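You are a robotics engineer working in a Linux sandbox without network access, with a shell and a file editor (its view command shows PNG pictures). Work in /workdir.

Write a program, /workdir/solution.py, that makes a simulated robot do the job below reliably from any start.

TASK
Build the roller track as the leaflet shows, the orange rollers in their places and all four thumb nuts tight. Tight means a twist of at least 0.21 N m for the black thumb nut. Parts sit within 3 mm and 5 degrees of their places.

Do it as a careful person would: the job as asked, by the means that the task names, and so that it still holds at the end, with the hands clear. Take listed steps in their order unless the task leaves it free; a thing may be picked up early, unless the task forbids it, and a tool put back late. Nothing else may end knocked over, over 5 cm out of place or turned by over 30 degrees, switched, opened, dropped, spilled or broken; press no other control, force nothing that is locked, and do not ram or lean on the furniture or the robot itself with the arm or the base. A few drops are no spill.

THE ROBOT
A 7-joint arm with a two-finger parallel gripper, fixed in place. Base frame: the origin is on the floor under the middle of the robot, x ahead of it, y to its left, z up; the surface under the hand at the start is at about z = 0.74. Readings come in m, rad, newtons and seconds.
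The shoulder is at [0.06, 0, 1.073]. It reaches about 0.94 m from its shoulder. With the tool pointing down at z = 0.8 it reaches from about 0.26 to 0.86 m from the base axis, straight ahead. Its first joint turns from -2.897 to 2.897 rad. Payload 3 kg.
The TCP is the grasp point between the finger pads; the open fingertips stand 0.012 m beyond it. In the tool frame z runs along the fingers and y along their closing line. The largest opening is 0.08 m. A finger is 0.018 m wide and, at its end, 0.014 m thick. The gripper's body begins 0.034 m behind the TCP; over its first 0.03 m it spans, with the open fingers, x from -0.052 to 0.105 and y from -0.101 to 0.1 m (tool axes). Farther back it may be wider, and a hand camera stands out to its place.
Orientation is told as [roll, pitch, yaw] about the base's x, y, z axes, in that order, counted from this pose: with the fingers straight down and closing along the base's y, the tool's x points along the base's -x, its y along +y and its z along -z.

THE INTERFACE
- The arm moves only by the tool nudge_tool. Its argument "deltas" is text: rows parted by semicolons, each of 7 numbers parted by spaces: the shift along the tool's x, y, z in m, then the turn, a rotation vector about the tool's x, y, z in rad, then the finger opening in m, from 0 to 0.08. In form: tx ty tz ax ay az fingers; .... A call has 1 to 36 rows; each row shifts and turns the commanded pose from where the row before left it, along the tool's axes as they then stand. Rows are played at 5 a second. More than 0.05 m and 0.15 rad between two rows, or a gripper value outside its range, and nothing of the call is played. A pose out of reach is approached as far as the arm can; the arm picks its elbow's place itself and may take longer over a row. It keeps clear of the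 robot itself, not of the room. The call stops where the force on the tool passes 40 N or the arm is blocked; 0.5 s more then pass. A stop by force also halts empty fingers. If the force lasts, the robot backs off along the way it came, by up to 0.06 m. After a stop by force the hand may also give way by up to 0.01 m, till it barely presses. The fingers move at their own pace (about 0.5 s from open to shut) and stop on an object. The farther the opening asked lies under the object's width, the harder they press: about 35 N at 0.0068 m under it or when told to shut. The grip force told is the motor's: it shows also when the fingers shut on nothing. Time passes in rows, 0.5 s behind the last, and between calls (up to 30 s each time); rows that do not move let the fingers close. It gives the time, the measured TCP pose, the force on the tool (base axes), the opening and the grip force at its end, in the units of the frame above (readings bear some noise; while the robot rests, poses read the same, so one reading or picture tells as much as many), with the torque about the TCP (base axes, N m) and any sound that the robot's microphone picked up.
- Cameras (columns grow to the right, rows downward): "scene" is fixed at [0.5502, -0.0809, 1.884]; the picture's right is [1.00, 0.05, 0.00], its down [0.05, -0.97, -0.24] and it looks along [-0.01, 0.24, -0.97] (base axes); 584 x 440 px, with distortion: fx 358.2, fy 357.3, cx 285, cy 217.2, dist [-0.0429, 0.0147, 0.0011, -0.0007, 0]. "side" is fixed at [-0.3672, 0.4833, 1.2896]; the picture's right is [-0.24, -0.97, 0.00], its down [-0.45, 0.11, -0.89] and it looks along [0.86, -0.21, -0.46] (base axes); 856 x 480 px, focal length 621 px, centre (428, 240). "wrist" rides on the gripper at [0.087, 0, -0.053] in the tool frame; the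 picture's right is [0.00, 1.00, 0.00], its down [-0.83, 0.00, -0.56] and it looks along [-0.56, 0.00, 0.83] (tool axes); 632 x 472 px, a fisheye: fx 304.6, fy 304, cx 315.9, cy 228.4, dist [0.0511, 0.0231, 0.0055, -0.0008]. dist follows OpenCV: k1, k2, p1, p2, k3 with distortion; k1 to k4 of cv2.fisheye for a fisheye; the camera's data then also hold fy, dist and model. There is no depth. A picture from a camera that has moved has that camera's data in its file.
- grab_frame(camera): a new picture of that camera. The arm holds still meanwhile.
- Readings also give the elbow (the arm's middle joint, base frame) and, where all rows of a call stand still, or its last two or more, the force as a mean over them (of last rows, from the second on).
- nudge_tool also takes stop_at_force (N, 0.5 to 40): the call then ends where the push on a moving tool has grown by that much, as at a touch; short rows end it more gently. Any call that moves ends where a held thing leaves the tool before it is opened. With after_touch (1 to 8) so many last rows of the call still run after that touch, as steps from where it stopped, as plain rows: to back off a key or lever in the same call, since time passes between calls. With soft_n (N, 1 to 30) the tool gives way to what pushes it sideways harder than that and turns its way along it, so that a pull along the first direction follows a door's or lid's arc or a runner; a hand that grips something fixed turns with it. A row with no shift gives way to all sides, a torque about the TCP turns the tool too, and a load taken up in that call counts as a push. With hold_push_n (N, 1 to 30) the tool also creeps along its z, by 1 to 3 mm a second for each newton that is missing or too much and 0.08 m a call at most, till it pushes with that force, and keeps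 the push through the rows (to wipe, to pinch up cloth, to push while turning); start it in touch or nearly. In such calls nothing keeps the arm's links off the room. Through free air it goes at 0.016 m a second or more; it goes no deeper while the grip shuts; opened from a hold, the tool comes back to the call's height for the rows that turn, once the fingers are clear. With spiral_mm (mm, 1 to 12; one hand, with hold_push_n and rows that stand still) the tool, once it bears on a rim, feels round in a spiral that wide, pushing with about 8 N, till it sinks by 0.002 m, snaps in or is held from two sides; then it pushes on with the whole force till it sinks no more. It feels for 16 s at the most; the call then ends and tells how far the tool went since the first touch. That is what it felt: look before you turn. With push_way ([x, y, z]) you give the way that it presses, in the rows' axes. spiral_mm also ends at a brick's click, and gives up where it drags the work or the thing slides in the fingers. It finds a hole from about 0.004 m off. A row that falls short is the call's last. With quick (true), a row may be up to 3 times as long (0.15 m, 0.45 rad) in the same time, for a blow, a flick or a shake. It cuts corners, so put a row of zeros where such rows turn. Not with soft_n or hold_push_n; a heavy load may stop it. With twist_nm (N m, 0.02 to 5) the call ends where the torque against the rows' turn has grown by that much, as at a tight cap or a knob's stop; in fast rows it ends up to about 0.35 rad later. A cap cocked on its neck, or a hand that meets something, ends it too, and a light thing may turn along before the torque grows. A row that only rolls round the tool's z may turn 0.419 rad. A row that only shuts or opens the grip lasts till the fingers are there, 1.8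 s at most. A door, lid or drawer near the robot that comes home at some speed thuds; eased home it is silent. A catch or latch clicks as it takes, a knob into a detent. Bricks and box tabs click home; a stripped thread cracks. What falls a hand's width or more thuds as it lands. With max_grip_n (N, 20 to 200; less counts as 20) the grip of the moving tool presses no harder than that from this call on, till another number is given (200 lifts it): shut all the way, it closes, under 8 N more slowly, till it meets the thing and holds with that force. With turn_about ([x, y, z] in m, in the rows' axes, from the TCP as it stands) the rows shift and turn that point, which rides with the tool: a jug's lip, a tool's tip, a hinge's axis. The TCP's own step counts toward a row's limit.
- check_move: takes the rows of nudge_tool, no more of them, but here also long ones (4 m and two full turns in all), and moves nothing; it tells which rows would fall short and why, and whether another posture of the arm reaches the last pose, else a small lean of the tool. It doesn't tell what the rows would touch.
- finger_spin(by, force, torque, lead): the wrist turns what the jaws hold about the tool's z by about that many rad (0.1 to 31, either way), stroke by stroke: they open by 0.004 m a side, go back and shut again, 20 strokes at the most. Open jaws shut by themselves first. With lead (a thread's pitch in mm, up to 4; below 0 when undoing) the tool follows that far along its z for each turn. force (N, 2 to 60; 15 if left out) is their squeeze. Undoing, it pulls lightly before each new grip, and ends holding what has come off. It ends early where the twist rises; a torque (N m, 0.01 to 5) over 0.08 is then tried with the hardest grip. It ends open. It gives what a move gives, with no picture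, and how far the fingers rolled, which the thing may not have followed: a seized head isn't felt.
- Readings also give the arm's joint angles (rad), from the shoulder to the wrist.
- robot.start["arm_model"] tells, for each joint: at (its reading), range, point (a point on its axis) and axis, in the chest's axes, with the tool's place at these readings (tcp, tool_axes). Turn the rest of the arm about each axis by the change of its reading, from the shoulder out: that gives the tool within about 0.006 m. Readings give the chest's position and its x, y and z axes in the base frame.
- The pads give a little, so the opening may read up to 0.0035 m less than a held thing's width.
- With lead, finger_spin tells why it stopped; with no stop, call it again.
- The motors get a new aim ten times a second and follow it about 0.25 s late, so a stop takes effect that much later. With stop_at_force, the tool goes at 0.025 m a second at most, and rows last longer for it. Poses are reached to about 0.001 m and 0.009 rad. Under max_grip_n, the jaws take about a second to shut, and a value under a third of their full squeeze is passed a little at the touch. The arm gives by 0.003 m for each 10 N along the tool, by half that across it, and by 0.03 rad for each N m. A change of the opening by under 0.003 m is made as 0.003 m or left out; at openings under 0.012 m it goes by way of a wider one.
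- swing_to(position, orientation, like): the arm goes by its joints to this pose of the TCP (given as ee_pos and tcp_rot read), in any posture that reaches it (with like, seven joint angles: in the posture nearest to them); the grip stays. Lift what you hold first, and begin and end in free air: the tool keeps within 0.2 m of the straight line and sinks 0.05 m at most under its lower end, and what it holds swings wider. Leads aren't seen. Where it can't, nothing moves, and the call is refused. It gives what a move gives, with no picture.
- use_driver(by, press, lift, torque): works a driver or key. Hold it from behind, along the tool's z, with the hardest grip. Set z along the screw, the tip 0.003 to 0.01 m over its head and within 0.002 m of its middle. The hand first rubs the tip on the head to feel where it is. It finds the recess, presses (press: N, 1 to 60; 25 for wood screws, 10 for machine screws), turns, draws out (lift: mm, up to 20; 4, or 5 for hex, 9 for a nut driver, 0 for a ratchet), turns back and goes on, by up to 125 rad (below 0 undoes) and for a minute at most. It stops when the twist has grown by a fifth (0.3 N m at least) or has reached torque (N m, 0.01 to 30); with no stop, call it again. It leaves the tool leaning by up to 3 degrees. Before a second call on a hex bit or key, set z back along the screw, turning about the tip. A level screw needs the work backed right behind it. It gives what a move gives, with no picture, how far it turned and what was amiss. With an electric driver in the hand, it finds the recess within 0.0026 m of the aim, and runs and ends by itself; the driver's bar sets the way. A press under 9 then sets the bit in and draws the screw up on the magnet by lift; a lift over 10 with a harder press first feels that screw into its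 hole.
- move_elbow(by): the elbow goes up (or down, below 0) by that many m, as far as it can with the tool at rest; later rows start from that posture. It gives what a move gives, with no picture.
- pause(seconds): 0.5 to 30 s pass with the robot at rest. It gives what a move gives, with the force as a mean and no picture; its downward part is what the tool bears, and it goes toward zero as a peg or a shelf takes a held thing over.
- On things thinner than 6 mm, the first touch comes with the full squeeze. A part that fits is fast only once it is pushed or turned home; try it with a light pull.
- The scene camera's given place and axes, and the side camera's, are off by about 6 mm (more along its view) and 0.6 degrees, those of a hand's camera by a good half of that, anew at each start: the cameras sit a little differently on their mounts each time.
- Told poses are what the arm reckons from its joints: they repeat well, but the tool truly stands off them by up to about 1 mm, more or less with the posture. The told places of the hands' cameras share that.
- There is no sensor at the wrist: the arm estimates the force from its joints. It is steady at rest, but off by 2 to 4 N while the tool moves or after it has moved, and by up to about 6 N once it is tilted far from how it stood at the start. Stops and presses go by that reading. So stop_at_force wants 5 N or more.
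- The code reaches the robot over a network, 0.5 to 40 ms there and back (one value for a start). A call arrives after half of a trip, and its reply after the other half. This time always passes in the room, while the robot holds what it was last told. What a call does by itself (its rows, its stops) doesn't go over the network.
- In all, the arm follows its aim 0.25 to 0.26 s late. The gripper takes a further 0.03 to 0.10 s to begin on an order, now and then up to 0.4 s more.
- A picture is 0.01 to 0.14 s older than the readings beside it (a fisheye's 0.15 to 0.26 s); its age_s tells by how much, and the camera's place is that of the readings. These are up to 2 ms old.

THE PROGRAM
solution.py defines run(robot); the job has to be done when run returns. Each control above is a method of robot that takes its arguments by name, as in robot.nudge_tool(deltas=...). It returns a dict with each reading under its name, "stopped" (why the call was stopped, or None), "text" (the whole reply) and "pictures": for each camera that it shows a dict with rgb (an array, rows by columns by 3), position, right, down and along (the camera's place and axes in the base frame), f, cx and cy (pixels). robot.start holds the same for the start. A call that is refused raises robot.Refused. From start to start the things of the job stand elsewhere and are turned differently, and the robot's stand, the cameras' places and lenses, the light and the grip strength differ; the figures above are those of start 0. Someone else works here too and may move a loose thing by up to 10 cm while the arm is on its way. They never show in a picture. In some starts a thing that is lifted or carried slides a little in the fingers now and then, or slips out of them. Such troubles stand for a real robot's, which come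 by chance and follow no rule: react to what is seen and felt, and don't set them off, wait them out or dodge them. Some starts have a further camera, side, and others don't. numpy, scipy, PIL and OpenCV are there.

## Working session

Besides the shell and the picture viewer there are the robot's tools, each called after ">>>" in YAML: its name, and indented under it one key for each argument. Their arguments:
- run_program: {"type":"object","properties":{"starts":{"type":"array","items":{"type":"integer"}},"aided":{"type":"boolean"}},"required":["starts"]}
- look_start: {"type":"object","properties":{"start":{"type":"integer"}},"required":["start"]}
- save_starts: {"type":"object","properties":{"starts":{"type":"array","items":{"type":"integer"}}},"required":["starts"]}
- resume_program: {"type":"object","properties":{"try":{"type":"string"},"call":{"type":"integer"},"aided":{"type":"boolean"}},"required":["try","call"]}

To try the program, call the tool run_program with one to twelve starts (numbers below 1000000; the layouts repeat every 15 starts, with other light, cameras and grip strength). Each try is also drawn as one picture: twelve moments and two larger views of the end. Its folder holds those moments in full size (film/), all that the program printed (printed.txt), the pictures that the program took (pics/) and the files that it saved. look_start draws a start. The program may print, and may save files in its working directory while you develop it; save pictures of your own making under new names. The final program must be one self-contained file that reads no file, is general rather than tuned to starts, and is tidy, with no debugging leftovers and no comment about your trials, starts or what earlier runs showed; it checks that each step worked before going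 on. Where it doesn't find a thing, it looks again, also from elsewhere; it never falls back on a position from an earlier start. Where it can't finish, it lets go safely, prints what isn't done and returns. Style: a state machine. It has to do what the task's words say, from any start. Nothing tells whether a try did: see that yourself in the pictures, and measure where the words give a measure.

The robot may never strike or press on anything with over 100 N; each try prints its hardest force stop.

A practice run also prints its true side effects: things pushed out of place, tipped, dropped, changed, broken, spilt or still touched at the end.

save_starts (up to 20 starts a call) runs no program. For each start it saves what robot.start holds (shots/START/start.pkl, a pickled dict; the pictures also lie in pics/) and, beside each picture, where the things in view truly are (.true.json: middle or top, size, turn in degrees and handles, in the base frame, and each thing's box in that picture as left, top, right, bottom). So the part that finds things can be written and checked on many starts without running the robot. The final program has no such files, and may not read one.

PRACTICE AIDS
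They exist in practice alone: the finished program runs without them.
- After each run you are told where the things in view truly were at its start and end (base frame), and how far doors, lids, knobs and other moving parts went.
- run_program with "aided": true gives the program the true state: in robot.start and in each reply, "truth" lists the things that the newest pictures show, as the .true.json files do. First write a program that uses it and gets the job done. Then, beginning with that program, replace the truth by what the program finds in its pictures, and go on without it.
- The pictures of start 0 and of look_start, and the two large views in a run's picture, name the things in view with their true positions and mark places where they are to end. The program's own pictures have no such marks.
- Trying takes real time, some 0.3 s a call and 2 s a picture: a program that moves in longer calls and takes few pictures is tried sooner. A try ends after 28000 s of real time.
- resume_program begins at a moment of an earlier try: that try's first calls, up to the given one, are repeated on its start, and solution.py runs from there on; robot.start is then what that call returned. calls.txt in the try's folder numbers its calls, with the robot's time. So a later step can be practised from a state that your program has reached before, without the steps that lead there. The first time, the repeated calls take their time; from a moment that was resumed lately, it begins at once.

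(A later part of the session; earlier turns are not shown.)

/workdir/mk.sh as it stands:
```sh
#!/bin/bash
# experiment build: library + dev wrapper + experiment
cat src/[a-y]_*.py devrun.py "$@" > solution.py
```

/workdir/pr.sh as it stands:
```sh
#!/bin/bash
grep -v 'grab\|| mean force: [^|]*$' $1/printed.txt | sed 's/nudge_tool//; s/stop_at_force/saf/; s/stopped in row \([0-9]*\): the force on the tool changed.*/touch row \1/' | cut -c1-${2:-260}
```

>>> run_program:
  starts: [0,1,2,3,4,5,6,7]

```text
start 0: the program ran to its end; ended at 31 s after 20 calls; force stops 0; side effects: none; picture: runs/013_start0/film.png
truly, at the start (base frame, m): track frame middle [0.593, 0.303, 0.789], turned -42.0 degrees; grey track roller middle [0.248, 0.436, 0.766], turned 46.0 degrees; grey track roller middle [0.31, 0.499, 0.766], turned 46.0 degrees; grey track roller middle [0.341, 0.53, 0.766], turned 46.0 degrees; grey track roller middle [0.402, 0.593, 0.766], turned 46.0 degrees; orange brake roller middle [0.279, 0.468, 0.766], turned 46.0 degrees; grey track roller middle [0.433, 0.625, 0.766], turned 46.0 degrees; orange brake roller middle [0.372, 0.562, 0.766], turned 46.0 degrees; axle keeper middle [0.757, 0.104, 0.757], turned 28.0 degrees; yellow guide rail middle [0.804, 0.016, 0.76], turned 28.0 degrees; axle keeper middle [0.781, 0.06, 0.757], turned 28.0 degrees; yellow guide rail middle [0.828, -0.028, 0.76], turned 28.0 degrees; red end stop middle [0.852, -0.075, 0.784], turned 28.0 degrees; white spacer middle [0.483, 0.067, 0.751], turned -81.0 degrees; white spacer middle [0.479, 0.196, 0.749], turned -43.0 degrees; white spacer middle [0.55, 0.136, 0.751], turned 137.0 degrees
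truly, at the end (base frame, m): track frame middle [0.593, 0.303, 0.789], turned -42.0 degrees; grey track roller middle [0.248, 0.436, 0.766], turned 46.0 degrees; grey track roller middle [0.31, 0.499, 0.766], turned 46.0 degrees; grey track roller middle [0.341, 0.53, 0.766], turned 46.0 degrees; grey track roller middle [0.402, 0.593, 0.766], turned 46.0 degrees; orange brake roller middle [0.279, 0.468, 0.766], turned 46.0 degrees; grey track roller middle [0.433, 0.625, 0.766], turned 46.0 degrees; orange brake roller middle [0.372, 0.562, 0.766], turned 46.0 degrees; axle keeper middle [0.757, 0.104, 0.757], turned 28.0 degrees; yellow guide rail middle [0.804, 0.016, 0.76], turned 28.0 degrees; axle keeper middle [0.781, 0.06, 0.757], turned 28.0 degrees; yellow guide rail middle [0.828, -0.028, 0.76], turned 28.0 degrees; red end stop middle [0.852, -0.075, 0.784], turned 28.0 degrees; white spacer middle [0.483, 0.067, 0.751], turned -81.0 degrees; white spacer middle [0.479, 0.196, 0.749], turned -43.0 degrees; white spacer middle [0.55, 0.136, 0.751], turned 137.0 degrees
2699197772090973
   #1 nudge_tool 11 {} t 6.9 [0.2392, 0.4727, 1.03] [0.002, 0.21, 0.848] F [-0.5, -0.7, 0.1] T [0.17, -0.02, 0.16] w 0.0799 0.0 
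      | mean force: [-0.45, -0.18, 0.4]
   #2 grab {'camera': 'wrist'}
turn 0.025158249955269052 reach 0.25365150763788513
   #3 nudge_tool 8 {} t 9.0 [0.3817, 0.3469, 1.03] [0.0, 0.21, 0.848] F [-1.3, 0.7, -0.1] T [-0.03, -0.08, 0.13] w 0.0799 0.1 
      | mean force: [-0.82, 0.34, -0.23]
   #4 grab {'camera': 'wrist'}
turn 0.37452683420002353 reach 0.21876622601988394
   #5 nudge_tool 8 {} t 11.2 [0.5245, 0.2216, 1.0305] [0.0, 0.21, 0.848] F [-0.6, -0.2, 0.6] T [0.06, -0.01, 0.05] w 0.0799 0.0 
      | mean force: [-0.32, -0.34, 0.74]
   #6 grab {'camera': 'wrist'}
turn 0.6505020160484104 reach 0.1310094387679226
   #7 nudge_tool 8 {} t 13.3 [0.668, 0.0962, 1.0306] [0.0, 0.21, 0.848] F [0.1, -0.4, 0.7] T [0.09, 0.05, -0.03] w 0.0799 0.0 
      | mean force: [-0.34, -0.62, 0.52]
   #8 grab {'camera': 'wrist'}
turn 0.8453199969200264 reach 0.016547559008772805
   #9 nudge_tool 8 {} t 15.4 [0.7998, -0.0281, 1.0302] [0.0, 0.21, 0.848] F [-0.9, -0.6, 0.3] T [0.09, -0.19, 0.03] w 0.0799 0.0 
      | mean force: [-0.84, -0.79, 0.88]
   #10 grab {'camera': 'wrist'}
turn 0.7045320456410694 reach 0.02436522767799676
   #11 nudge_tool 6 {} t 17.2 [0.7882, 0.0787, 1.0098] [0.0, 0.21, 0.848] F [-1.1, -1.5, 1.1] T [0.32, -0.08, -0.02] w 0.0799 0.1 
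      | mean force: [-1.12, -1.18, 1.14]
   #12 grab {'camera': 'wrist'}
turn 1.9839602316498617 reach 0.20115786223860688
   #13 nudge_tool 15 {} t 20.7 [0.6307, 0.2304, 0.9531] [0.003, 0.176, 2.419] F [0.3, -1.6, 0.7] T [0.37, -0.01, 0.23] w 0.0799 0.0 
      | mean force: [-0.07, -1.3, 0.62]
   #14 grab {'camera': 'wrist'}
turn 0.34117101539479033 reach 0.1937296201119021
   #15 nudge_tool 15 {} t 24.3 [0.5657, 0.2692, 0.9323] [-0.002, 0.173, 0.848] F [1.3, -0.3, -0.1] T [0.06, 0.18, 0.02] w 0.0799 0.0 
      | mean force: [1.38, -0.3, -0.04]
   #16 grab {'camera': 'wrist'}
turn -1.2792304576470985 reach 0.2255005630550701
   #17 nudge_tool 15 {} t 27.8 [0.5193, 0.3285, 0.9526] [0.002, 0.178, -0.721] F [0.8, -0.8, -1.2] T [0.19, -0.1, -0.05] w 0.0799 0.0 
      | mean force: [0.65, -0.77, -1.2]
   #18 grab {'camera': 'wrist'}
turn -0.23477259111939663 reach 0.11002327978773463
   #19 nudge_tool 15 {} t 31.3 [0.3467, 0.5649, 1.0098] [0.002, 0.204, 0.848] F [0.5, 0.0, 0.1] T [-0.03, 0.09, 0.06] w 0.0799 0.0 
      | mean force: [0.46, -0.04, 0.29]
   #20 grab {'camera': 'wrist'}

start 1: the program ran to its end; ended at 32 s after 21 calls; force stops 0; side effects: none; picture: runs/013_start1/film.png
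truly, at the start (base frame, m): track frame middle [0.63, 0.411, 0.789], turned -45.0 degrees; grey track roller middle [0.282, 0.547, 0.766], turned 54.0 degrees; grey track roller middle [0.333, 0.619, 0.766], turned 54.0 degrees; grey track roller middle [0.359, 0.655, 0.766], turned 54.0 degrees; grey track roller middle [0.41, 0.726, 0.766], turned 54.0 degrees; orange brake roller middle [0.308, 0.583, 0.766], turned 54.0 degrees; grey track roller middle [0.436, 0.762, 0.766], turned 54.0 degrees; orange brake roller middle [0.385, 0.69, 0.766], turned 54.0 degrees; axle keeper middle [0.747, 0.158, 0.757], turned 63.0 degrees; yellow guide rail middle [0.836, 0.113, 0.76], turned 63.0 degrees; axle keeper middle [0.792, 0.135, 0.757], turned 63.0 degrees; yellow guide rail middle [0.881, 0.09, 0.76], turned 63.0 degrees; red end stop middle [0.928, 0.066, 0.784], turned 63.0 degrees; white spacer middle [0.476, 0.351, 0.751], turned 5.0 degrees; white spacer middle [0.565, 0.274, 0.751], turned -141.0 degrees; white spacer middle [0.488, 0.215, 0.749], turned 121.0 degrees
truly, at the end (base frame, m): track frame middle [0.63, 0.411, 0.789], turned -45.0 degrees; grey track roller middle [0.282, 0.547, 0.766], turned 54.0 degrees; grey track roller middle [0.333, 0.619, 0.766], turned 54.0 degrees; grey track roller middle [0.359, 0.655, 0.766], turned 54.0 degrees; grey track roller middle [0.41, 0.726, 0.766], turned 54.0 degrees; orange brake roller middle [0.308, 0.583, 0.766], turned 54.0 degrees; grey track roller middle [0.436, 0.762, 0.766], turned 54.0 degrees; orange brake roller middle [0.385, 0.69, 0.766], turned 54.0 degrees; axle keeper middle [0.747, 0.158, 0.757], turned 63.0 degrees; yellow guide rail middle [0.836, 0.113, 0.76], turned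 63.0 degrees; axle keeper middle [0.792, 0.135, 0.757], turned 63.0 degrees; yellow guide rail middle [0.881, 0.09, 0.76], turned 63.0 degrees; red end stop middle [0.928, 0.066, 0.784], turned 63.0 degrees; white spacer middle [0.476, 0.351, 0.751], turned 5.0 degrees; white spacer middle [0.565, 0.274, 0.751], turned -141.0 degrees; white spacer middle [0.488, 0.215, 0.749], turned 121.0 degrees
e: [0.61, -1.7, 1.15]
   #2 grab {'camera': 'wrist'}
turn -0.1277172794410567 reach 0.13748945335067086
   #3 nudge_tool 8 {} t 8.5 [0.426, 0.4724, 1.0297] [0.0, 0.208, 0.774] F [0.8, 0.0, 1.8] T [-0.06, -0.01, -0.07] w 0.0801 0.0 
      | mean force: [0.96, -0.41, 1.37]
   #4 grab {'camera': 'wrist'}
turn 0.1691409168176231 reach 0.13375870970921933
   #5 nudge_tool 8 {} t 10.6 [0.5587, 0.3363, 1.0301] [0.0, 0.209, 0.775] F [1.0, -0.4, 2.1] T [0.01, 0.1, -0.12] w 0.0801 0.1 
      | mean force: [1.25, -0.88, 2.1]
   #6 grab {'camera': 'wrist'}
turn 0.43932925442735804 reach 0.07950557918713752
   #7 nudge_tool 8 {} t 12.8 [0.6915, 0.2002, 1.0296] [0.0, 0.209, 0.773] F [0.6, -1.0, 2.3] T [0.18, 0.01, -0.12] w 0.0801 0.1 
      | mean force: [0.95, -1.07, 1.79]
   #8 grab {'camera': 'wrist'}
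turn 0.6538485009144938 reach 0.02298955311730988
   #9 nudge_tool 7 {} t 14.7 [0.7839, 0.0616, 1.0294] [0.002, 0.209, 0.773] F [-0.3, -1.2, 1.1] T [0.1, -0.08, -0.05] w 0.0801 0.1 
      | mean force: [-0.17, -0.97, 0.98]
   #10 nudge_tool 4 {} t 16.0 [0.7848, 0.0611, 1.0294] [0.0, 0.209, 0.773] F [-1.2, -1.6, 2.3] T [0.1, -0.25, 0.0] w 0.0801 0.0 
      | mean force: [-1.27, -1.76, 2.25]
   #11 grab {'camera': 'wrist'}
turn 0.5389729656951275 reach 0.022856591512670277
   #12 nudge_tool 6 {} t 17.8 [0.7737, 0.1491, 1.0095] [0.0, 0.209, 0.773] F [0.4, -0.4, -0.4] T [0.05, 0.02, -0.22] w 0.0801 0.0 
      | mean force: [0.29, -0.12, 0.0]
   #13 grab {'camera': 'wrist'}
turn 1.7865147802261845 reach 0.11776633568955841
   #14 nudge_tool 15 {} t 21.3 [0.6653, 0.3378, 0.9522] [-0.002, 0.175, 2.34] F [0.7, -1.5, 0.9] T [0.21, 0.02, -0.14] w 0.0801 0.1 
      | mean force: [0.64, -1.58, 0.76]
   #15 grab {'camera': 'wrist'}
turn 0.15581793231462793 reach 0.10225695987222971
   #16 nudge_tool 15 {} t 24.9 [0.6037, 0.3808, 0.9329] [0.0, 0.175, 0.775] F [2.3, -1.7, 1.3] T [0.31, 0.16, -0.34] w 0.0801 0.1 
      | mean force: [1.7, -1.52, 1.08]
   #17 grab {'camera': 'wrist'}
turn -1.4657916710049586 reach 0.1291877332064083
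   #18 nudge_tool 15 {} t 28.4 [0.561, 0.4433, 0.9522] [0.0, 0.175, -0.798] F [1.9, -1.9, -0.1] T [0.15, 0.24, 0.0] w 0.0801 0.1 
      | mean force: [1.91, -1.74, -0.01]
   #19 grab {'camera': 'wrist'}
turn -0.31271229527391997 reach 0.02292775626278054
   #20 nudge_tool 15 {} t 32.0 [0.3844, 0.6479, 1.0105] [-0.003, 0.211, 0.77] F [-1.0, -0.3, 1.8] T [0.06, -0.07, -0.1] w 0.0801 0.0 
      | mean force: [-0.49, -0.58, 2.28]
   #21 grab {'camera': 'wrist'}

start 2: the program ran to its end; ended at 31 s after 20 calls; force stops 0; side effects: none; picture: runs/013_start2/film.png
truly, at the start (base frame, m): track frame middle [0.437, -0.432, 0.789], turned -144.0 degrees; grey track roller middle [0.5, -0.056, 0.766], turned -34.0 degrees; grey track roller middle [0.573, -0.105, 0.766], turned -34.0 degrees; grey track roller middle [0.61, -0.13, 0.766], turned -34.0 degrees; grey track roller middle [0.683, -0.178, 0.766], turned -34.0 degrees; orange brake roller middle [0.537, -0.081, 0.766], turned -34.0 degrees; grey track roller middle [0.719, -0.203, 0.766], turned -34.0 degrees; orange brake roller middle [0.646, -0.154, 0.766], turned -34.0 degrees; axle keeper middle [0.211, -0.525, 0.757], turned -45.0 degrees; yellow guide rail middle [0.14, -0.595, 0.76], turned -45.0 degrees; axle keeper middle [0.175, -0.56, 0.757], turned -45.0 degrees; yellow guide rail middle [-0.016, -0.687, 0.746], turned 122.0 degrees; red end stop middle [0.067, -0.668, 0.784], turned -45.0 degrees; white spacer middle [0.232, -0.244, 0.751], turned 27.0 degrees; white spacer middle [0.36, -0.261, 0.749], turned -128.0 degrees; white spacer middle [0.214, -0.409, 0.751], turned -177.0 degrees
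truly, at the end (base frame, m): track frame middle [0.437, -0.432, 0.789], turned -144.0 degrees; grey track roller middle [0.5, -0.056, 0.766], turned -34.0 degrees; grey track roller middle [0.573, -0.105, 0.766], turned -34.0 degrees; grey track roller middle [0.61, -0.13, 0.766], turned -34.0 degrees; grey track roller middle [0.683, -0.178, 0.766], turned -34.0 degrees; orange brake roller middle [0.537, -0.081, 0.766], turned -34.0 degrees; grey track roller middle [0.719, -0.203, 0.766], turned -34.0 degrees; orange brake roller middle [0.646, -0.154, 0.766], turned -34.0 degrees; axle keeper middle [0.211, -0.525, 0.757], turned -45.0 degrees; yellow guide rail middle [0.14, -0.595, 0.76], turned -45.0 degrees; axle keeper middle [0.175, -0.56, 0.757], turned -45.0 degrees; yellow guide rail middle [-0.016, -0.687, 0.746], turned 122.0 degrees; red end stop middle [0.067, -0.668, 0.784], turned -45.0 degrees; white spacer middle [0.232, -0.244, 0.751], turned 27.0 degrees; white spacer middle [0.36, -0.261, 0.749], turned -128.0 degrees; white spacer middle [0.214, -0.409, 0.751], turned -177.0 degrees
44519410182
   #1 nudge_tool 10 {} t 6.5 [0.6891, -0.1235, 1.0291] [-0.001, 0.207, -0.941] F [-0.1, 1.8, -0.3] T [0.07, 0.03, -0.22] w 0.08 0.1 
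      | mean force: [0.05, 1.68, -0.41]
   #2 grab {'camera': 'wrist'}
turn -0.44372630260850754 reach 0.20503878068978665
   #3 nudge_tool 8 {} t 8.7 [0.5361, -0.2362, 1.0303] [-0.001, 0.207, -0.941] F [0.4, 1.1, 0.0] T [0.19, 0.23, -0.1] w 0.08 0.1 
      | mean force: [-0.04, 0.78, -0.06]
   #4 grab {'camera': 'wrist'}
turn -0.10575379645923022 reach 0.2528370131820917
   #5 nudge_tool 8 {} t 10.8 [0.3828, -0.3483, 1.0307] [-0.001, 0.207, -0.941] F [0.7, 1.1, -0.5] T [0.32, 0.37, 0.09] w 0.08 0.2 
      | mean force: [0.29, 0.67, -0.53]
   #6 grab {'camera': 'wrist'}
turn 0.25721448168553873 reach 0.23959006531592897
   #7 nudge_tool 8 {} t 12.9 [0.2293, -0.4611, 1.0306] [-0.001, 0.207, -0.941] F [-1.1, 1.2, 0.1] T [0.18, 0.05, -0.16] w 0.08 0.0 
      | mean force: [-1.39, 0.81, 0.08]
   #8 grab {'camera': 'wrist'}
turn 0.5637829694418278 reach 0.16872801463987608
   #9 nudge_tool 8 {} t 15.1 [0.0766, -0.5724, 1.0305] [-0.001, 0.207, -0.941] F [-0.9, -0.1, 1.1] T [0.28, 0.08, -0.05] w 0.08 0.0 
      | mean force: [-1.39, -0.45, 1.12]
   #10 grab {'camera': 'wrist'}
turn 0.4364678818290656 reach 0.06463545885046074
   #11 nudge_tool 7 {} t 17.0 [0.175, -0.6743, 1.0108] [-0.001, 0.207, -0.941] F [-0.8, 0.3, -1.0] T [0.07, 0.02, -0.28] w 0.08 0.0 
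      | mean force: [-0.47, 0.32, -1.01]
   #12 grab {'camera': 'wrist'}
turn 1.540474157349783 reach 0.2516462116856414
   #13 nudge_tool 15 {} t 20.6 [0.3682, -0.4535, 0.9529] [0.0, 0.178, 0.635] F [-0.6, 0.3, -1.1] T [-0.11, 0.1, -0.08] w 0.08 0.1 
      | mean force: [-0.2, 0.48, -1.08]
   #14 grab {'camera': 'wrist'}
turn -0.09555721461843503 reach 0.22719551801390064
   #15 nudge_tool 15 {} t 24.1 [0.4199, -0.3982, 0.9328] [0.0, 0.174, -0.937] F [0.2, -0.1, 0.4] T [0.23, -0.01, -0.2] w 0.08 0.0 
      | mean force: [0.44, 0.32, 0.34]
   #16 grab {'camera': 'wrist'}
turn -1.7382730919377827 reach 0.2447199124770889
   #17 nudge_tool 15 {} t 27.6 [0.4882, -0.366, 0.9526] [-0.004, 0.173, -2.51] F [-0.7, 0.9, 0.3] T [0.11, 0.06, -0.14] w 0.08 0.0 
      | mean force: [-0.74, 0.88, 0.14]
   #18 grab {'camera': 'wrist'}
turn -0.5641883250127134 reach 0.0237066051525765
   #19 nudge_tool 15 {} t 31.1 [0.7471, -0.2457, 1.0096] [0.0, 0.208, -0.944] F [-0.5, 1.0, 0.5] T [0.11, 0.21, -0.04] w 0.08 0.0 
      | mean force: [-0.36, 1.15, 0.54]
   #20 grab {'camera': 'wrist'}

start 3: the program ran to its end; ended at 34 s after 22 calls; force stops 0; side effects: none; picture: runs/013_start3/film.png
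truly, at the start (base frame, m): track frame middle [0.564, 0.418, 0.789], turned 117.0 degrees; grey track roller middle [0.183, 0.517, 0.766], turned 43.0 degrees; grey track roller middle [0.247, 0.577, 0.766], turned 43.0 degrees; grey track roller middle [0.279, 0.607, 0.766], turned 43.0 degrees; grey track roller middle [0.343, 0.668, 0.766], turned 43.0 degrees; orange brake roller middle [0.215, 0.547, 0.766], turned 43.0 degrees; grey track roller middle [0.375, 0.698, 0.766], turned 43.0 degrees; orange brake roller middle [0.311, 0.637, 0.766], turned 43.0 degrees; axle keeper middle [0.678, 0.174, 0.757], turned 59.0 degrees; yellow guide rail middle [0.763, 0.123, 0.76], turned 59.0 degrees; axle keeper middle [0.721, 0.148, 0.757], turned 59.0 degrees; yellow guide rail middle [0.806, 0.097, 0.76], turned 59.0 degrees; red end stop middle [0.852, 0.069, 0.784], turned 59.0 degrees; white spacer middle [0.301, 0.395, 0.759], turned -45.0 degrees; white spacer middle [0.416, 0.209, 0.751], turned 145.0 degrees; white spacer middle [0.383, 0.325, 0.759], turned 112.0 degrees
truly, at the end (base frame, m): track frame middle [0.564, 0.418, 0.789], turned 117.0 degrees; grey track roller middle [0.183, 0.517, 0.766], turned 43.0 degrees; grey track roller middle [0.247, 0.577, 0.766], turned 43.0 degrees; grey track roller middle [0.279, 0.607, 0.766], turned 43.0 degrees; grey track roller middle [0.343, 0.668, 0.766], turned 43.0 degrees; orange brake roller middle [0.215, 0.547, 0.766], turned 43.0 degrees; grey track roller middle [0.375, 0.698, 0.766], turned 43.0 degrees; orange brake roller middle [0.311, 0.637, 0.766], turned 43.0 degrees; axle keeper middle [0.678, 0.174, 0.757], turned 59.0 degrees; yellow guide rail middle [0.763, 0.123, 0.76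], turned 59.0 degrees; axle keeper middle [0.721, 0.148, 0.757], turned 59.0 degrees; yellow guide rail middle [0.806, 0.097, 0.76], turned 59.0 degrees; red end stop middle [0.852, 0.069, 0.784], turned 59.0 degrees; white spacer middle [0.301, 0.395, 0.759], turned -45.0 degrees; white spacer middle [0.416, 0.209, 0.751], turned 145.0 degrees; white spacer middle [0.383, 0.325, 0.759], turned 112.0 degrees
 F [2.2, 0.9, 0.0] T [-0.42, 0.2, 0.15] w 0.0801 0.1 
      | mean force: [2.02, 0.59, 0.16]
   #4 grab {'camera': 'wrist'}
turn -0.2451983945236852 reach 0.18201259051480412
   #5 nudge_tool 8 {} t 10.7 [0.4691, 0.37, 1.0298] [0.002, 0.206, 0.473] F [0.7, 2.2, 1.1] T [-0.34, 0.1, 0.16] w 0.0801 0.0 
      | mean force: [0.83, 1.98, 1.07]
   #6 grab {'camera': 'wrist'}
turn 0.07957742605343732 reach 0.1967438372384558
   #7 nudge_tool 8 {} t 12.8 [0.5557, 0.2006, 1.0295] [0.002, 0.206, 0.472] F [-0.2, 2.6, 0.3] T [-0.32, -0.06, 0.21] w 0.0801 0.0 
      | mean force: [0.03, 2.15, 0.29]
   #8 grab {'camera': 'wrist'}
turn 0.3888618994071885 reach 0.15526835681273654
   #9 nudge_tool 8 {} t 14.9 [0.6414, 0.0312, 1.0293] [0.002, 0.206, 0.473] F [-2.0, 1.5, -1.1] T [-0.08, -0.23, 0.35] w 0.0801 0.0 
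      | mean force: [-1.88, 1.13, -0.75]
   #10 grab {'camera': 'wrist'}
turn 0.2929672813770131 reach 0.039635370277877446
   #11 nudge_tool 7 {} t 16.9 [0.7575, 0.1129, 1.0092] [0.002, 0.206, 0.471] F [2.7, 0.1, -1.8] T [-0.02, 0.03, 0.11] w 0.0801 0.0 
      | mean force: [2.57, 0.38, -1.66]
   #12 grab {'camera': 'wrist'}
turn 1.3983788436187052 reach 0.18218202374236092
   #13 nudge_tool 15 {} t 20.4 [0.5708, 0.3387, 0.9528] [0.0, 0.171, 2.042] F [-0.2, 0.8, 0.0] T [-0.16, -0.05, 0.12] w 0.0801 0.2 
      | mean force: [-0.25, 1.17, 0.0]
   #14 grab {'camera': 'wrist'}
turn -0.2244570572302741 reach 0.15334782610909614
   #15 nudge_tool 15 {} t 23.9 [0.5251, 0.3984, 0.9323] [0.0, 0.173, 0.471] F [1.8, -1.4, 0.3] T [0.16, -0.06, 0.05] w 0.0801 0.0 
      | mean force: [1.87, -1.38, 0.21]
   #16 grab {'camera': 'wrist'}
turn -1.8612868192262053 reach 0.1658876232387685
   #17 nudge_tool 15 {} t 27.5 [0.5041, 0.4709, 0.9527] [0.002, 0.171, -1.1] F [1.1, 0.1, -2.6] T [0.02, 0.17, 0.15] w 0.0801 0.1 
      | mean force: [0.99, 0.2, -2.44]
   #18 grab {'camera': 'wrist'}
turn -0.6093231125988671 reach 0.023280005152161443
   #19 nudge_tool 15 {} t 31.0 [0.3825, 0.6567, 1.0099] [0.004, 0.211, 0.468] F [1.2, 1.3, -1.2] T [-0.18, -0.02, -0.05] w 0.0801 0.0 
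      | mean force: [1.02, 1.11, -0.84]
   #20 nudge_tool 4 {} t 32.3 [0.3825, 0.6567, 1.0099] [0.004, 0.211, 0.468] F [1.3, 1.2, -1.2] T [-0.19, -0.02, -0.04] w 0.0801 0.0 
      | mean force: [1.22, 1.36, -1.08]
   #21 nudge_tool 4 {} t 33.6 [0.3828, 0.6558, 1.0098] [0.004, 0.211, 0.468] F [0.7, 1.3, -0.9] T [-0.17, -0.12, 0.06] w 0.0801 0.0 
      | mean force: [0.82, 1.29, -1.18]
   #22 grab {'camera': 'wrist'}

start 4: the program ran to its end; ended at 33 s after 21 calls; force stops 0; side effects: none; picture: runs/013_start4/film.png
truly, at the start (base frame, m): track frame middle [0.5, 0.333, 0.789], turned -45.0 degrees; grey track roller middle [0.127, 0.505, 0.766], turned 44.0 degrees; grey track roller middle [0.191, 0.566, 0.766], turned 44.0 degrees; grey track roller middle [0.222, 0.596, 0.766], turned 44.0 degrees; grey track roller middle [0.286, 0.657, 0.766], turned 44.0 degrees; orange brake roller middle [0.159, 0.535, 0.766], turned 44.0 degrees; grey track roller middle [0.317, 0.688, 0.766], turned 44.0 degrees; orange brake roller middle [0.254, 0.627, 0.766], turned 44.0 degrees; axle keeper middle [0.647, 0.186, 0.757], turned 42.0 degrees; yellow guide rail middle [0.715, 0.112, 0.76], turned 42.0 degrees; axle keeper middle [0.681, 0.149, 0.757], turned 42.0 degrees; yellow guide rail middle [0.738, 0.063, 0.76], turned -135.0 degrees; red end stop middle [0.784, 0.036, 0.784], turned 42.0 degrees; white spacer middle [0.365, 0.505, 0.751], turned -42.0 degrees; white spacer middle [0.135, 0.345, 0.751], turned 68.0 degrees; white spacer middle [0.509, 0.001, 0.751], turned 90.0 degrees
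truly, at the end (base frame, m): track frame middle [0.5, 0.333, 0.789], turned -45.0 degrees; grey track roller middle [0.127, 0.505, 0.766], turned 44.0 degrees; grey track roller middle [0.191, 0.566, 0.766], turned 44.0 degrees; grey track roller middle [0.222, 0.596, 0.766], turned 44.0 degrees; grey track roller middle [0.286, 0.657, 0.766], turned 44.0 degrees; orange brake roller middle [0.159, 0.535, 0.766], turned 44.0 degrees; grey track roller middle [0.317, 0.688, 0.766], turned 44.0 degrees; orange brake roller middle [0.254, 0.627, 0.766], turned 44.0 degrees; axle keeper middle [0.647, 0.186, 0.757], turned 42.0 degrees; yellow guide rail middle [0.715, 0.112, 0.76], turned 42.0 degrees; axle keeper middle [0.681, 0.149, 0.757], turned 42.0 degrees; yellow guide rail middle [0.738, 0.063, 0.76], turned -135.0 degrees; red end stop middle [0.784, 0.036, 0.784], turned 42.0 degrees; white spacer middle [0.365, 0.505, 0.751], turned -42.0 degrees; white spacer middle [0.135, 0.345, 0.751], turned 68.0 degrees; white spacer middle [0.509, 0.001, 0.751], turned 90.0 degrees
   | mean force: [0.33, -1.75, 2.21]
   #2 grab {'camera': 'wrist'}
turn -0.21714663868092698 reach 0.2744604344538256
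   #3 nudge_tool 8 {} t 8.8 [0.2927, 0.3873, 1.0299] [0.002, 0.213, 0.794] F [0.1, 0.7, 1.3] T [-0.23, -0.11, 0.05] w 0.08 0.0 
      | mean force: [0.15, 0.47, 1.16]
   #4 grab {'camera': 'wrist'}
turn 0.17132418452946607 reach 0.2784230923008178
   #5 nudge_tool 8 {} t 10.9 [0.4281, 0.2546, 1.0304] [0.003, 0.213, 0.794] F [1.3, 0.1, 2.4] T [-0.19, 0.1, -0.03] w 0.08 0.3 
      | mean force: [1.73, -0.32, 2.12]
   #6 grab {'camera': 'wrist'}
turn 0.5155484651658518 reach 0.2194890679275211
   #7 nudge_tool 8 {} t 13.0 [0.5631, 0.1208, 1.0296] [0.003, 0.213, 0.794] F [1.9, 0.7, 1.9] T [-0.04, 0.23, -0.09] w 0.08 0.0 
      | mean force: [2.25, 0.45, 1.68]
   #8 grab {'camera': 'wrist'}
turn 0.7651549455577332 reach 0.11226105514965601
   #9 nudge_tool 8 {} t 15.2 [0.6979, -0.0127, 1.0295] [0.002, 0.206, 0.794] F [0.6, -0.4, 2.6] T [-0.11, 0.09, -0.08] w 0.08 0.1 
      | mean force: [1.21, -0.27, 2.29]
   #10 nudge_tool 4 {} t 16.5 [0.6986, -0.0119, 1.0293] [0.002, 0.206, 0.794] F [0.0, -0.8, 0.9] T [-0.01, 0.03, -0.18] w 0.08 0.0 
      | mean force: [0.08, -0.72, 1.03]
   #11 grab {'camera': 'wrist'}
turn 0.6189175712604994 reach 0.024354096285555626
   #12 nudge_tool 7 {} t 18.4 [0.7823, 0.1016, 1.0098] [0.002, 0.206, 0.794] F [0.4, -1.7, 1.0] T [-0.14, -0.04, 0.09] w 0.08 0.1 
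      | mean force: [0.67, -1.71, 0.95]
   #13 grab {'camera': 'wrist'}
turn 1.8020927593604696 reach 0.27009270162111204
   #14 nudge_tool 15 {} t 22.0 [0.5349, 0.2573, 0.9526] [0.0, 0.171, 2.362] F [1.9, -0.9, -0.3] T [-0.02, 0.18, -0.1] w 0.08 0.0 
      | mean force: [1.29, -0.26, 0.17]
   #15 grab {'camera': 'wrist'}
turn 0.15400363247375182 reach 0.2549911405775892
   #16 nudge_tool 15 {} t 25.5 [0.4719, 0.2998, 0.9326] [0.0, 0.174, 0.79] F [2.7, 1.1, 1.4] T [-0.19, 0.19, 0.0] w 0.08 0.0 
      | mean force: [2.19, -0.91, 1.99]
   #17 grab {'camera': 'wrist'}
turn -1.4828373659107235 reach 0.2811725821638474
   #18 nudge_tool 15 {} t 29.0 [0.4282, 0.3614, 0.9523] [0.0, 0.18, -0.778] F [1.9, -1.7, 2.2] T [0.15, 0.0, 0.01] w 0.08 0.0 
      | mean force: [1.69, -1.57, 2.18]
   #19 grab {'camera': 'wrist'}
turn -0.41788566606534616 reach 0.10437959409028386
   #20 nudge_tool 15 {} t 32.6 [0.2699, 0.6076, 1.0108] [-0.002, 0.209, 0.789] F [-1.0, -0.2, 0.8] T [0.05, 0.03, -0.06] w 0.08 0.0 
      | mean force: [-0.69, -0.23, 0.88]
   #21 grab {'camera': 'wrist'}

start 5: the program ran to its end; ended at 32 s after 20 calls; force stops 0; side effects: none; picture: runs/013_start5/film.png
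truly, at the start (base frame, m): track frame middle [0.649, -0.156, 0.789], turned -94.0 degrees; grey track roller middle [0.484, 0.198, 0.766], turned -7.0 degrees; grey track roller middle [0.572, 0.187, 0.766], turned -7.0 degrees; grey track roller middle [0.615, 0.182, 0.766], turned -7.0 degrees; grey track roller middle [0.703, 0.171, 0.766], turned -7.0 degrees; orange brake roller middle [0.528, 0.192, 0.766], turned -7.0 degrees; grey track roller middle [0.746, 0.166, 0.766], turned -7.0 degrees; orange brake roller middle [0.659, 0.176, 0.766], turned -7.0 degrees; axle keeper middle [0.618, -0.421, 0.757], turned -14.0 degrees; yellow guide rail middle [0.594, -0.518, 0.76], turned -14.0 degrees; axle keeper middle [0.606, -0.469, 0.757], turned -14.0 degrees; yellow guide rail middle [0.581, -0.566, 0.76], turned -14.0 degrees; red end stop middle [0.569, -0.618, 0.784], turned -14.0 degrees; white spacer middle [0.391, -0.002, 0.751], turned -54.0 degrees; white spacer middle [0.497, -0.125, 0.751], turned 33.0 degrees; white spacer middle [0.423, 0.071, 0.751], turned 82.0 degrees
truly, at the end (base frame, m): track frame middle [0.649, -0.156, 0.789], turned -94.0 degrees; grey track roller middle [0.484, 0.198, 0.766], turned -7.0 degrees; grey track roller middle [0.572, 0.187, 0.766], turned -7.0 degrees; grey track roller middle [0.615, 0.182, 0.766], turned -7.0 degrees; grey track roller middle [0.703, 0.171, 0.766], turned -7.0 degrees; orange brake roller middle [0.528, 0.192, 0.766], turned -7.0 degrees; grey track roller middle [0.746, 0.166, 0.766], turned -7.0 degrees; orange brake roller middle [0.659, 0.176, 0.766], turned -7.0 degrees; axle keeper middle [0.618, -0.421, 0.757], turned -14.0 degrees; yellow guide rail middle [0.594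, -0.518, 0.76], turned -14.0 degrees; axle keeper middle [0.606, -0.469, 0.757], turned -14.0 degrees; yellow guide rail middle [0.581, -0.566, 0.76], turned -14.0 degrees; red end stop middle [0.569, -0.618, 0.784], turned -14.0 degrees; white spacer middle [0.391, -0.002, 0.751], turned -54.0 degrees; white spacer middle [0.497, -0.125, 0.751], turned 33.0 degrees; white spacer middle [0.423, 0.071, 0.751], turned 82.0 degrees
nudge_tool 9 {} t 6.7 [0.5151, -0.5288, 1.0302] [-0.003, 0.209, -0.065] F [0.4, -1.0, -2.3] T [-0.02, 0.11, 0.0] w 0.08 0.0 
      | mean force: [0.21, -2.0, -1.9]
   #2 grab {'camera': 'wrist'}
turn 0.5271376702522933 reach 0.16335179922049536
   #3 nudge_tool 8 {} t 8.8 [0.5271, -0.3396, 1.03] [-0.003, 0.209, -0.065] F [-0.3, -2.2, -2.0] T [0.11, 0.01, 0.07] w 0.08 0.1 
      | mean force: [-0.5, -1.69, -1.56]
   #4 grab {'camera': 'wrist'}
turn 0.22058048662457475 reach 0.2283343914351303
   #5 nudge_tool 8 {} t 11.0 [0.539, -0.1496, 1.0299] [-0.003, 0.209, -0.065] F [-0.3, -2.7, -1.3] T [0.26, -0.06, 0.08] w 0.08 0.1 
      | mean force: [-0.23, -1.91, -1.84]
   #6 grab {'camera': 'wrist'}
turn -0.13283361909852343 reach 0.23605056831053922
   #7 nudge_tool 8 {} t 13.2 [0.551, 0.0403, 1.0305] [-0.003, 0.209, -0.065] F [0.5, -0.1, -2.3] T [-0.05, 0.0, 0.04] w 0.08 0.1 
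      | mean force: [0.18, 0.09, -2.22]
   #8 grab {'camera': 'wrist'}
turn -0.4568002775706449 reach 0.18456671034702676
   #9 nudge_tool 8 {} t 15.4 [0.563, 0.2292, 1.0302] [-0.003, 0.209, -0.065] F [0.7, -2.1, -1.8] T [0.13, 0.05, 0.04] w 0.08 0.0 
      | mean force: [-0.43, -1.52, -2.0]
   #10 grab {'camera': 'wrist'}
turn -0.34476882625275274 reach 0.07353203818400134
   #11 nudge_tool 7 {} t 17.4 [0.7019, 0.2005, 1.0104] [-0.003, 0.209, -0.065] F [-0.5, -1.8, -3.1] T [0.01, -0.1, 0.08] w 0.08 0.1 
      | mean force: [0.1, -1.74, -2.71]
   #12 grab {'camera': 'wrist'}
turn -1.4281413813079014 reach 0.22981514183742718
   #13 nudge_tool 15 {} t 21.0 [0.6199, -0.0806, 0.9532] [0.0, 0.175, -1.633] F [1.2, -2.8, -1.4] T [0.29, -0.03, 0.1] w 0.08 0.0 
      | mean force: [0.85, -2.73, -1.58]
   #14 grab {'camera': 'wrist'}
turn 0.20035092251178666 reach 0.20192180115777758
   #15 nudge_tool 15 {} t 24.6 [0.6022, -0.1539, 0.9332] [0.005, 0.174, -0.065] F [-0.7, -1.3, -1.8] T [0.06, -0.1, 0.17] w 0.08 0.0 
      | mean force: [-0.66, -1.29, -1.74]
   #16 grab {'camera': 'wrist'}
turn 1.8422737560413367 reach 0.2153264175513131
   #17 nudge_tool 15 {} t 28.2 [0.6114, -0.229, 0.9527] [0.002, 0.174, 1.506] F [-0.9, -1.2, -1.8] T [-0.01, -0.16, 0.16] w 0.08 0.0 
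      | mean force: [-1.02, -1.15, -1.38]
   #18 grab {'camera': 'wrist'}
turn 0.6175713577808283 reach 0.024368563523184394
   #19 nudge_tool 15 {} t 31.8 [0.6119, -0.4788, 1.0103] [-0.002, 0.209, -0.059] F [-0.1, -1.9, -0.9] T [-0.02, -0.14, 0.16] w 0.08 0.0 
      | mean force: [-0.37, -2.17, -0.74]
   #20 grab {'camera': 'wrist'}

start 6: the program ran to its end; ended at 33 s after 22 calls; force stops 0; side effects: none; picture: runs/013_start6/film.png
truly, at the start (base frame, m): track frame middle [0.474, 0.459, 0.789], turned -45.0 degrees; grey track roller middle [0.06, 0.576, 0.766], turned 41.0 degrees; grey track roller middle [0.127, 0.633, 0.766], turned 41.0 degrees; grey track roller middle [0.16, 0.662, 0.766], turned 41.0 degrees; grey track roller middle [0.227, 0.72, 0.766], turned 41.0 degrees; orange brake roller middle [0.094, 0.604, 0.766], turned 41.0 degrees; grey track roller middle [0.26, 0.749, 0.766], turned 41.0 degrees; orange brake roller middle [0.193, 0.691, 0.766], turned 41.0 degrees; axle keeper middle [0.613, 0.217, 0.757], turned 69.0 degrees; yellow guide rail middle [0.707, 0.182, 0.76], turned 69.0 degrees; axle keeper middle [0.66, 0.2, 0.757], turned 69.0 degrees; yellow guide rail middle [0.754, 0.164, 0.76], turned 69.0 degrees; red end stop middle [0.803, 0.146, 0.784], turned 69.0 degrees; white spacer middle [0.007, 0.539, 0.751], turned -1.0 degrees; white spacer middle [0.198, 0.484, 0.751], turned 93.0 degrees; white spacer middle [0.469, 0.26, 0.751], turned -133.0 degrees
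truly, at the end (base frame, m): track frame middle [0.474, 0.459, 0.789], turned -45.0 degrees; grey track roller middle [0.06, 0.576, 0.766], turned 41.0 degrees; grey track roller middle [0.127, 0.633, 0.766], turned 41.0 degrees; grey track roller middle [0.16, 0.662, 0.766], turned 41.0 degrees; grey track roller middle [0.227, 0.72, 0.766], turned 41.0 degrees; orange brake roller middle [0.094, 0.604, 0.766], turned 41.0 degrees; grey track roller middle [0.26, 0.749, 0.766], turned 41.0 degrees; orange brake roller middle [0.193, 0.691, 0.766], turned 41.0 degrees; axle keeper middle [0.613, 0.217, 0.757], turned 69.0 degrees; yellow guide rail middle [0.707, 0.182, 0.76], turned 69.0 degrees; axle keeper middle [0.66, 0.2, 0.757], turned 69.0 degrees; yellow guide rail middle [0.754, 0.164, 0.76], turned 69.0 degrees; red end stop middle [0.803, 0.146, 0.784], turned 69.0 degrees; white spacer middle [0.007, 0.539, 0.751], turned -1.0 degrees; white spacer middle [0.198, 0.484, 0.751], turned 93.0 degrees; white spacer middle [0.469, 0.26, 0.751], turned -133.0 degrees
 0.783] F [-0.7, -0.9, 0.0] T [0.05, 0.0, 0.08] w 0.08 0.2 
      | mean force: [-0.46, -1.26, 0.13]
   #4 grab {'camera': 'wrist'}
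turn -0.055449053716114194 reach 0.2238810996728708
   #5 nudge_tool 8 {} t 10.5 [0.3954, 0.3775, 1.0297] [0.002, 0.208, 0.783] F [-2.0, -0.2, -0.2] T [-0.06, -0.28, 0.14] w 0.08 0.0 
      | mean force: [-1.93, -0.46, -0.24]
   #6 grab {'camera': 'wrist'}
turn 0.28348930840792963 reach 0.203750383366335
   #7 nudge_tool 8 {} t 12.6 [0.5296, 0.2429, 1.0293] [0.002, 0.208, 0.783] F [-1.8, 0.5, -1.1] T [-0.02, -0.14, 0.14] w 0.08 0.0 
      | mean force: [-1.56, 0.12, -1.1]
   #8 grab {'camera': 'wrist'}
turn 0.5680194736754588 reach 0.1297389944186772
   #9 nudge_tool 8 {} t 14.8 [0.6635, 0.1082, 1.0294] [0.002, 0.208, 0.783] F [-0.7, -0.1, 1.0] T [-0.02, 0.01, 0.09] w 0.08 0.0 
      | mean force: [-0.97, -0.52, 0.69]
   #10 grab {'camera': 'wrist'}
turn 0.4468696759420586 reach 0.025429205279143163
   #11 nudge_tool 7 {} t 16.7 [0.7489, 0.2222, 1.0094] [0.002, 0.208, 0.783] F [-2.0, 0.3, 1.4] T [-0.07, -0.23, 0.17] w 0.08 0.1 
      | mean force: [-1.81, 0.49, 1.5]
   #12 grab {'camera': 'wrist'}
turn 1.5838780018132579 reach 0.2192925047370372
   #13 nudge_tool 15 {} t 20.2 [0.5022, 0.3795, 0.9525] [-0.003, 0.173, 2.349] F [1.5, -2.3, -1.4] T [0.23, 0.2, -0.09] w 0.08 0.0 
      | mean force: [1.27, -2.07, -1.26]
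   #14 grab {'camera': 'wrist'}
turn -0.05037321016495666 reach 0.19624215103345077
   #15 nudge_tool 15 {} t 23.7 [0.4402, 0.422, 0.9324] [-0.002, 0.171, 0.784] F [1.3, -1.6, 0.3] T [0.11, 0.03, 0.15] w 0.08 0.1 
      | mean force: [1.33, -1.61, 0.36]
   #16 grab {'camera': 'wrist'}
turn -1.6879868454939717 reach 0.21562073303685048
   #17 nudge_tool 15 {} t 27.3 [0.3976, 0.4846, 0.9528] [0.0, 0.176, -0.785] F [1.4, -2.7, 0.4] T [0.16, 0.18, -0.08] w 0.08 0.0 
      | mean force: [1.61, -2.72, 0.35]
   #18 grab {'camera': 'wrist'}
turn -0.5155359088250014 reach 0.017686985356511586
   #19 nudge_tool 15 {} t 30.8 [0.2363, 0.7132, 1.0101] [0.002, 0.206, 0.784] F [0.1, -1.9, 0.1] T [0.16, -0.13, 0.07] w 0.08 0.1 
      | mean force: [0.04, -1.77, 0.48]
   #20 nudge_tool 4 {} t 32.1 [0.2363, 0.7132, 1.0102] [0.003, 0.206, 0.784] F [0.1, -1.7, 0.2] T [0.14, -0.12, 0.07] w 0.08 0.1 
      | mean force: [0.04, -1.74, 0.16]
   #21 nudge_tool 4 {} t 33.4 [0.2365, 0.7123, 1.0101] [0.002, 0.206, 0.784] F [0.0, -0.8, 0.8] T [0.09, -0.11, 0.1] w 0.08 0.0 
      | mean force: [0.14, -0.88, 0.77]
   #22 grab {'camera': 'wrist'}

start 7: the program ran to its end; ended at 32 s after 20 calls; force stops 0; side effects: none; picture: runs/013_start7/film.png
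truly, at the start (base frame, m): track frame middle [0.581, 0.352, 0.789], turned -38.0 degrees; grey track roller middle [0.232, 0.53, 0.766], turned 49.0 degrees; grey track roller middle [0.29, 0.597, 0.766], turned 49.0 degrees; grey track roller middle [0.319, 0.63, 0.766], turned 49.0 degrees; grey track roller middle [0.376, 0.697, 0.766], turned 49.0 degrees; orange brake roller middle [0.261, 0.564, 0.766], turned 49.0 degrees; grey track roller middle [0.405, 0.73, 0.766], turned 49.0 degrees; orange brake roller middle [0.347, 0.664, 0.766], turned 49.0 degrees; axle keeper middle [0.698, 0.134, 0.757], turned 31.0 degrees; yellow guide rail middle [0.75, 0.049, 0.76], turned 31.0 degrees; axle keeper middle [0.724, 0.091, 0.757], turned 31.0 degrees; yellow guide rail middle [0.776, 0.006, 0.76], turned 31.0 degrees; red end stop middle [0.803, -0.04, 0.784], turned 31.0 degrees; white spacer middle [0.458, 0.236, 0.751], turned -66.0 degrees; white spacer middle [0.566, 0.0, 0.751], turned 91.0 degrees; white spacer middle [0.318, 0.23, 0.751], turned 27.0 degrees
truly, at the end (base frame, m): track frame middle [0.581, 0.352, 0.789], turned -38.0 degrees; grey track roller middle [0.232, 0.53, 0.766], turned 49.0 degrees; grey track roller middle [0.29, 0.597, 0.766], turned 49.0 degrees; grey track roller middle [0.319, 0.63, 0.766], turned 49.0 degrees; grey track roller middle [0.376, 0.697, 0.766], turned 49.0 degrees; orange brake roller middle [0.261, 0.564, 0.766], turned 49.0 degrees; grey track roller middle [0.405, 0.73, 0.766], turned 49.0 degrees; orange brake roller middle [0.347, 0.664, 0.766], turned 49.0 degrees; axle keeper middle [0.698, 0.134, 0.757], turned 31.0 degrees; yellow guide rail middle [0.75, 0.049, 0.76], turned 31.0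 degrees; axle keeper middle [0.724, 0.091, 0.757], turned 31.0 degrees; yellow guide rail middle [0.776, 0.006, 0.76], turned 31.0 degrees; red end stop middle [0.803, -0.04, 0.784], turned 31.0 degrees; white spacer middle [0.458, 0.236, 0.751], turned -66.0 degrees; white spacer middle [0.566, 0.0, 0.751], turned 91.0 degrees; white spacer middle [0.318, 0.23, 0.751], turned 27.0 degrees
ch 0.024000353320921097
   #1 nudge_tool 13 {} t 7.6 [0.7912, 0.0281, 1.0297] [0.002, 0.211, 0.896] F [-0.3, -0.3, 1.5] T [0.09, 0.03, 0.04] w 0.08 0.0 
      | mean force: [-0.06, -0.28, 1.66]
   #2 grab {'camera': 'wrist'}
turn 0.6149686597984075 reach 0.12430776975953495
   #3 nudge_tool 7 {} t 9.6 [0.6627, 0.1476, 1.0296] [0.002, 0.211, 0.896] F [-0.7, -0.5, 0.7] T [-0.04, -0.15, 0.02] w 0.08 0.0 
      | mean force: [-1.03, 0.0, 0.64]
   #4 grab {'camera': 'wrist'}
turn 0.3381140205733292 reach 0.20655296269223167
   #5 nudge_tool 8 {} t 11.8 [0.5147, 0.2665, 1.0302] [0.002, 0.211, 0.896] F [-0.4, -0.8, 0.6] T [0.09, -0.16, 0.01] w 0.08 0.1 
      | mean force: [-0.91, -0.47, 0.54]
   #6 grab {'camera': 'wrist'}
turn -0.003107837478350306 reach 0.2359892989860582
   #7 nudge_tool 8 {} t 13.9 [0.3665, 0.3855, 1.0299] [0.002, 0.211, 0.896] F [-0.7, -0.7, 1.1] T [0.12, -0.11, 0.03] w 0.08 0.0 
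      | mean force: [-1.02, -0.47, 1.17]
   #8 grab {'camera': 'wrist'}
turn -0.3436350045308011 reach 0.20552679715608901
   #9 nudge_tool 8 {} t 16.1 [0.2184, 0.5044, 1.0303] [0.002, 0.211, 0.896] F [0.1, -0.2, 0.4] T [0.14, -0.11, 0.02] w 0.08 0.0 
      | mean force: [-0.22, 0.14, 0.49]
   #10 grab {'camera': 'wrist'}
turn -0.24881666644373113 reach 0.08861771206865687
   #11 nudge_tool 7 {} t 18.1 [0.3214, 0.6003, 1.0099] [0.002, 0.211, 0.896] F [-1.4, -0.4, 0.5] T [0.21, -0.25, 0.06] w 0.08 0.0 
      | mean force: [-0.96, 0.01, 0.59]
   #12 grab {'camera': 'wrist'}
turn -1.312478470466457 reach 0.21132301064543557
   #13 nudge_tool 15 {} t 21.7 [0.5047, 0.3725, 0.9532] [0.002, 0.173, -0.675] F [-1.0, 0.1, 0.0] T [-0.01, -0.07, 0.07] w 0.08 0.1 
      | mean force: [-0.86, -0.05, -0.02]
   #14 grab {'camera': 'wrist'}
turn 0.30853021336786834 reach 0.18030013801017475
   #15 nudge_tool 15 {} t 25.3 [0.554, 0.315, 0.9329] [0.002, 0.175, 0.896] F [-1.7, 0.3, 0.9] T [0.01, -0.22, 0.01] w 0.08 0.1 
      | mean force: [-1.5, 0.36, 0.84]
   #16 grab {'camera': 'wrist'}
turn 1.9494325846478997 reach 0.18918250832777972
   #17 nudge_tool 15 {} t 28.9 [0.6214, 0.2792, 0.9526] [0.0, 0.173, 2.468] F [-1.7, 0.0, 0.8] T [0.1, -0.13, 0.04] w 0.08 0.0 
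      | mean force: [-1.75, 0.01, 0.83]
   #18 grab {'camera': 'wrist'}
turn 0.677564488239608 reach 0.019022814650889175
   #19 nudge_tool 15 {} t 32.5 [0.7857, 0.1325, 1.0099] [-0.002, 0.208, 0.897] F [-1.7, 1.0, 0.7] T [0.02, -0.17, 0.01] w 0.08 0.0 
      | mean force: [-1.69, 0.89, 0.83]
   #20 grab {'camera': 'wrist'}
```

```bash
ls /workdir/runs
```

```text
002_start1
003_start0
005_start0
006_start0
007_start0
008_start0
009_start0
010_start0
011_start0
012_start0
013_start0
013_start1
013_start2
013_start3
013_start4
013_start5
013_start6
013_start7
```

```bash
cd /workdir && cat >> devrun.py <<'E'
import builtins as _b
_log = open('log.txt', 'w')
def print(*a, **k):
    _b.print(*a, **k, file=_log); _log.flush()
E
sed -i 's#\$1/printed.txt#$1/log.txt#' pr.sh; ./mk.sh ex/s1.py
```

```text
(no output)
```

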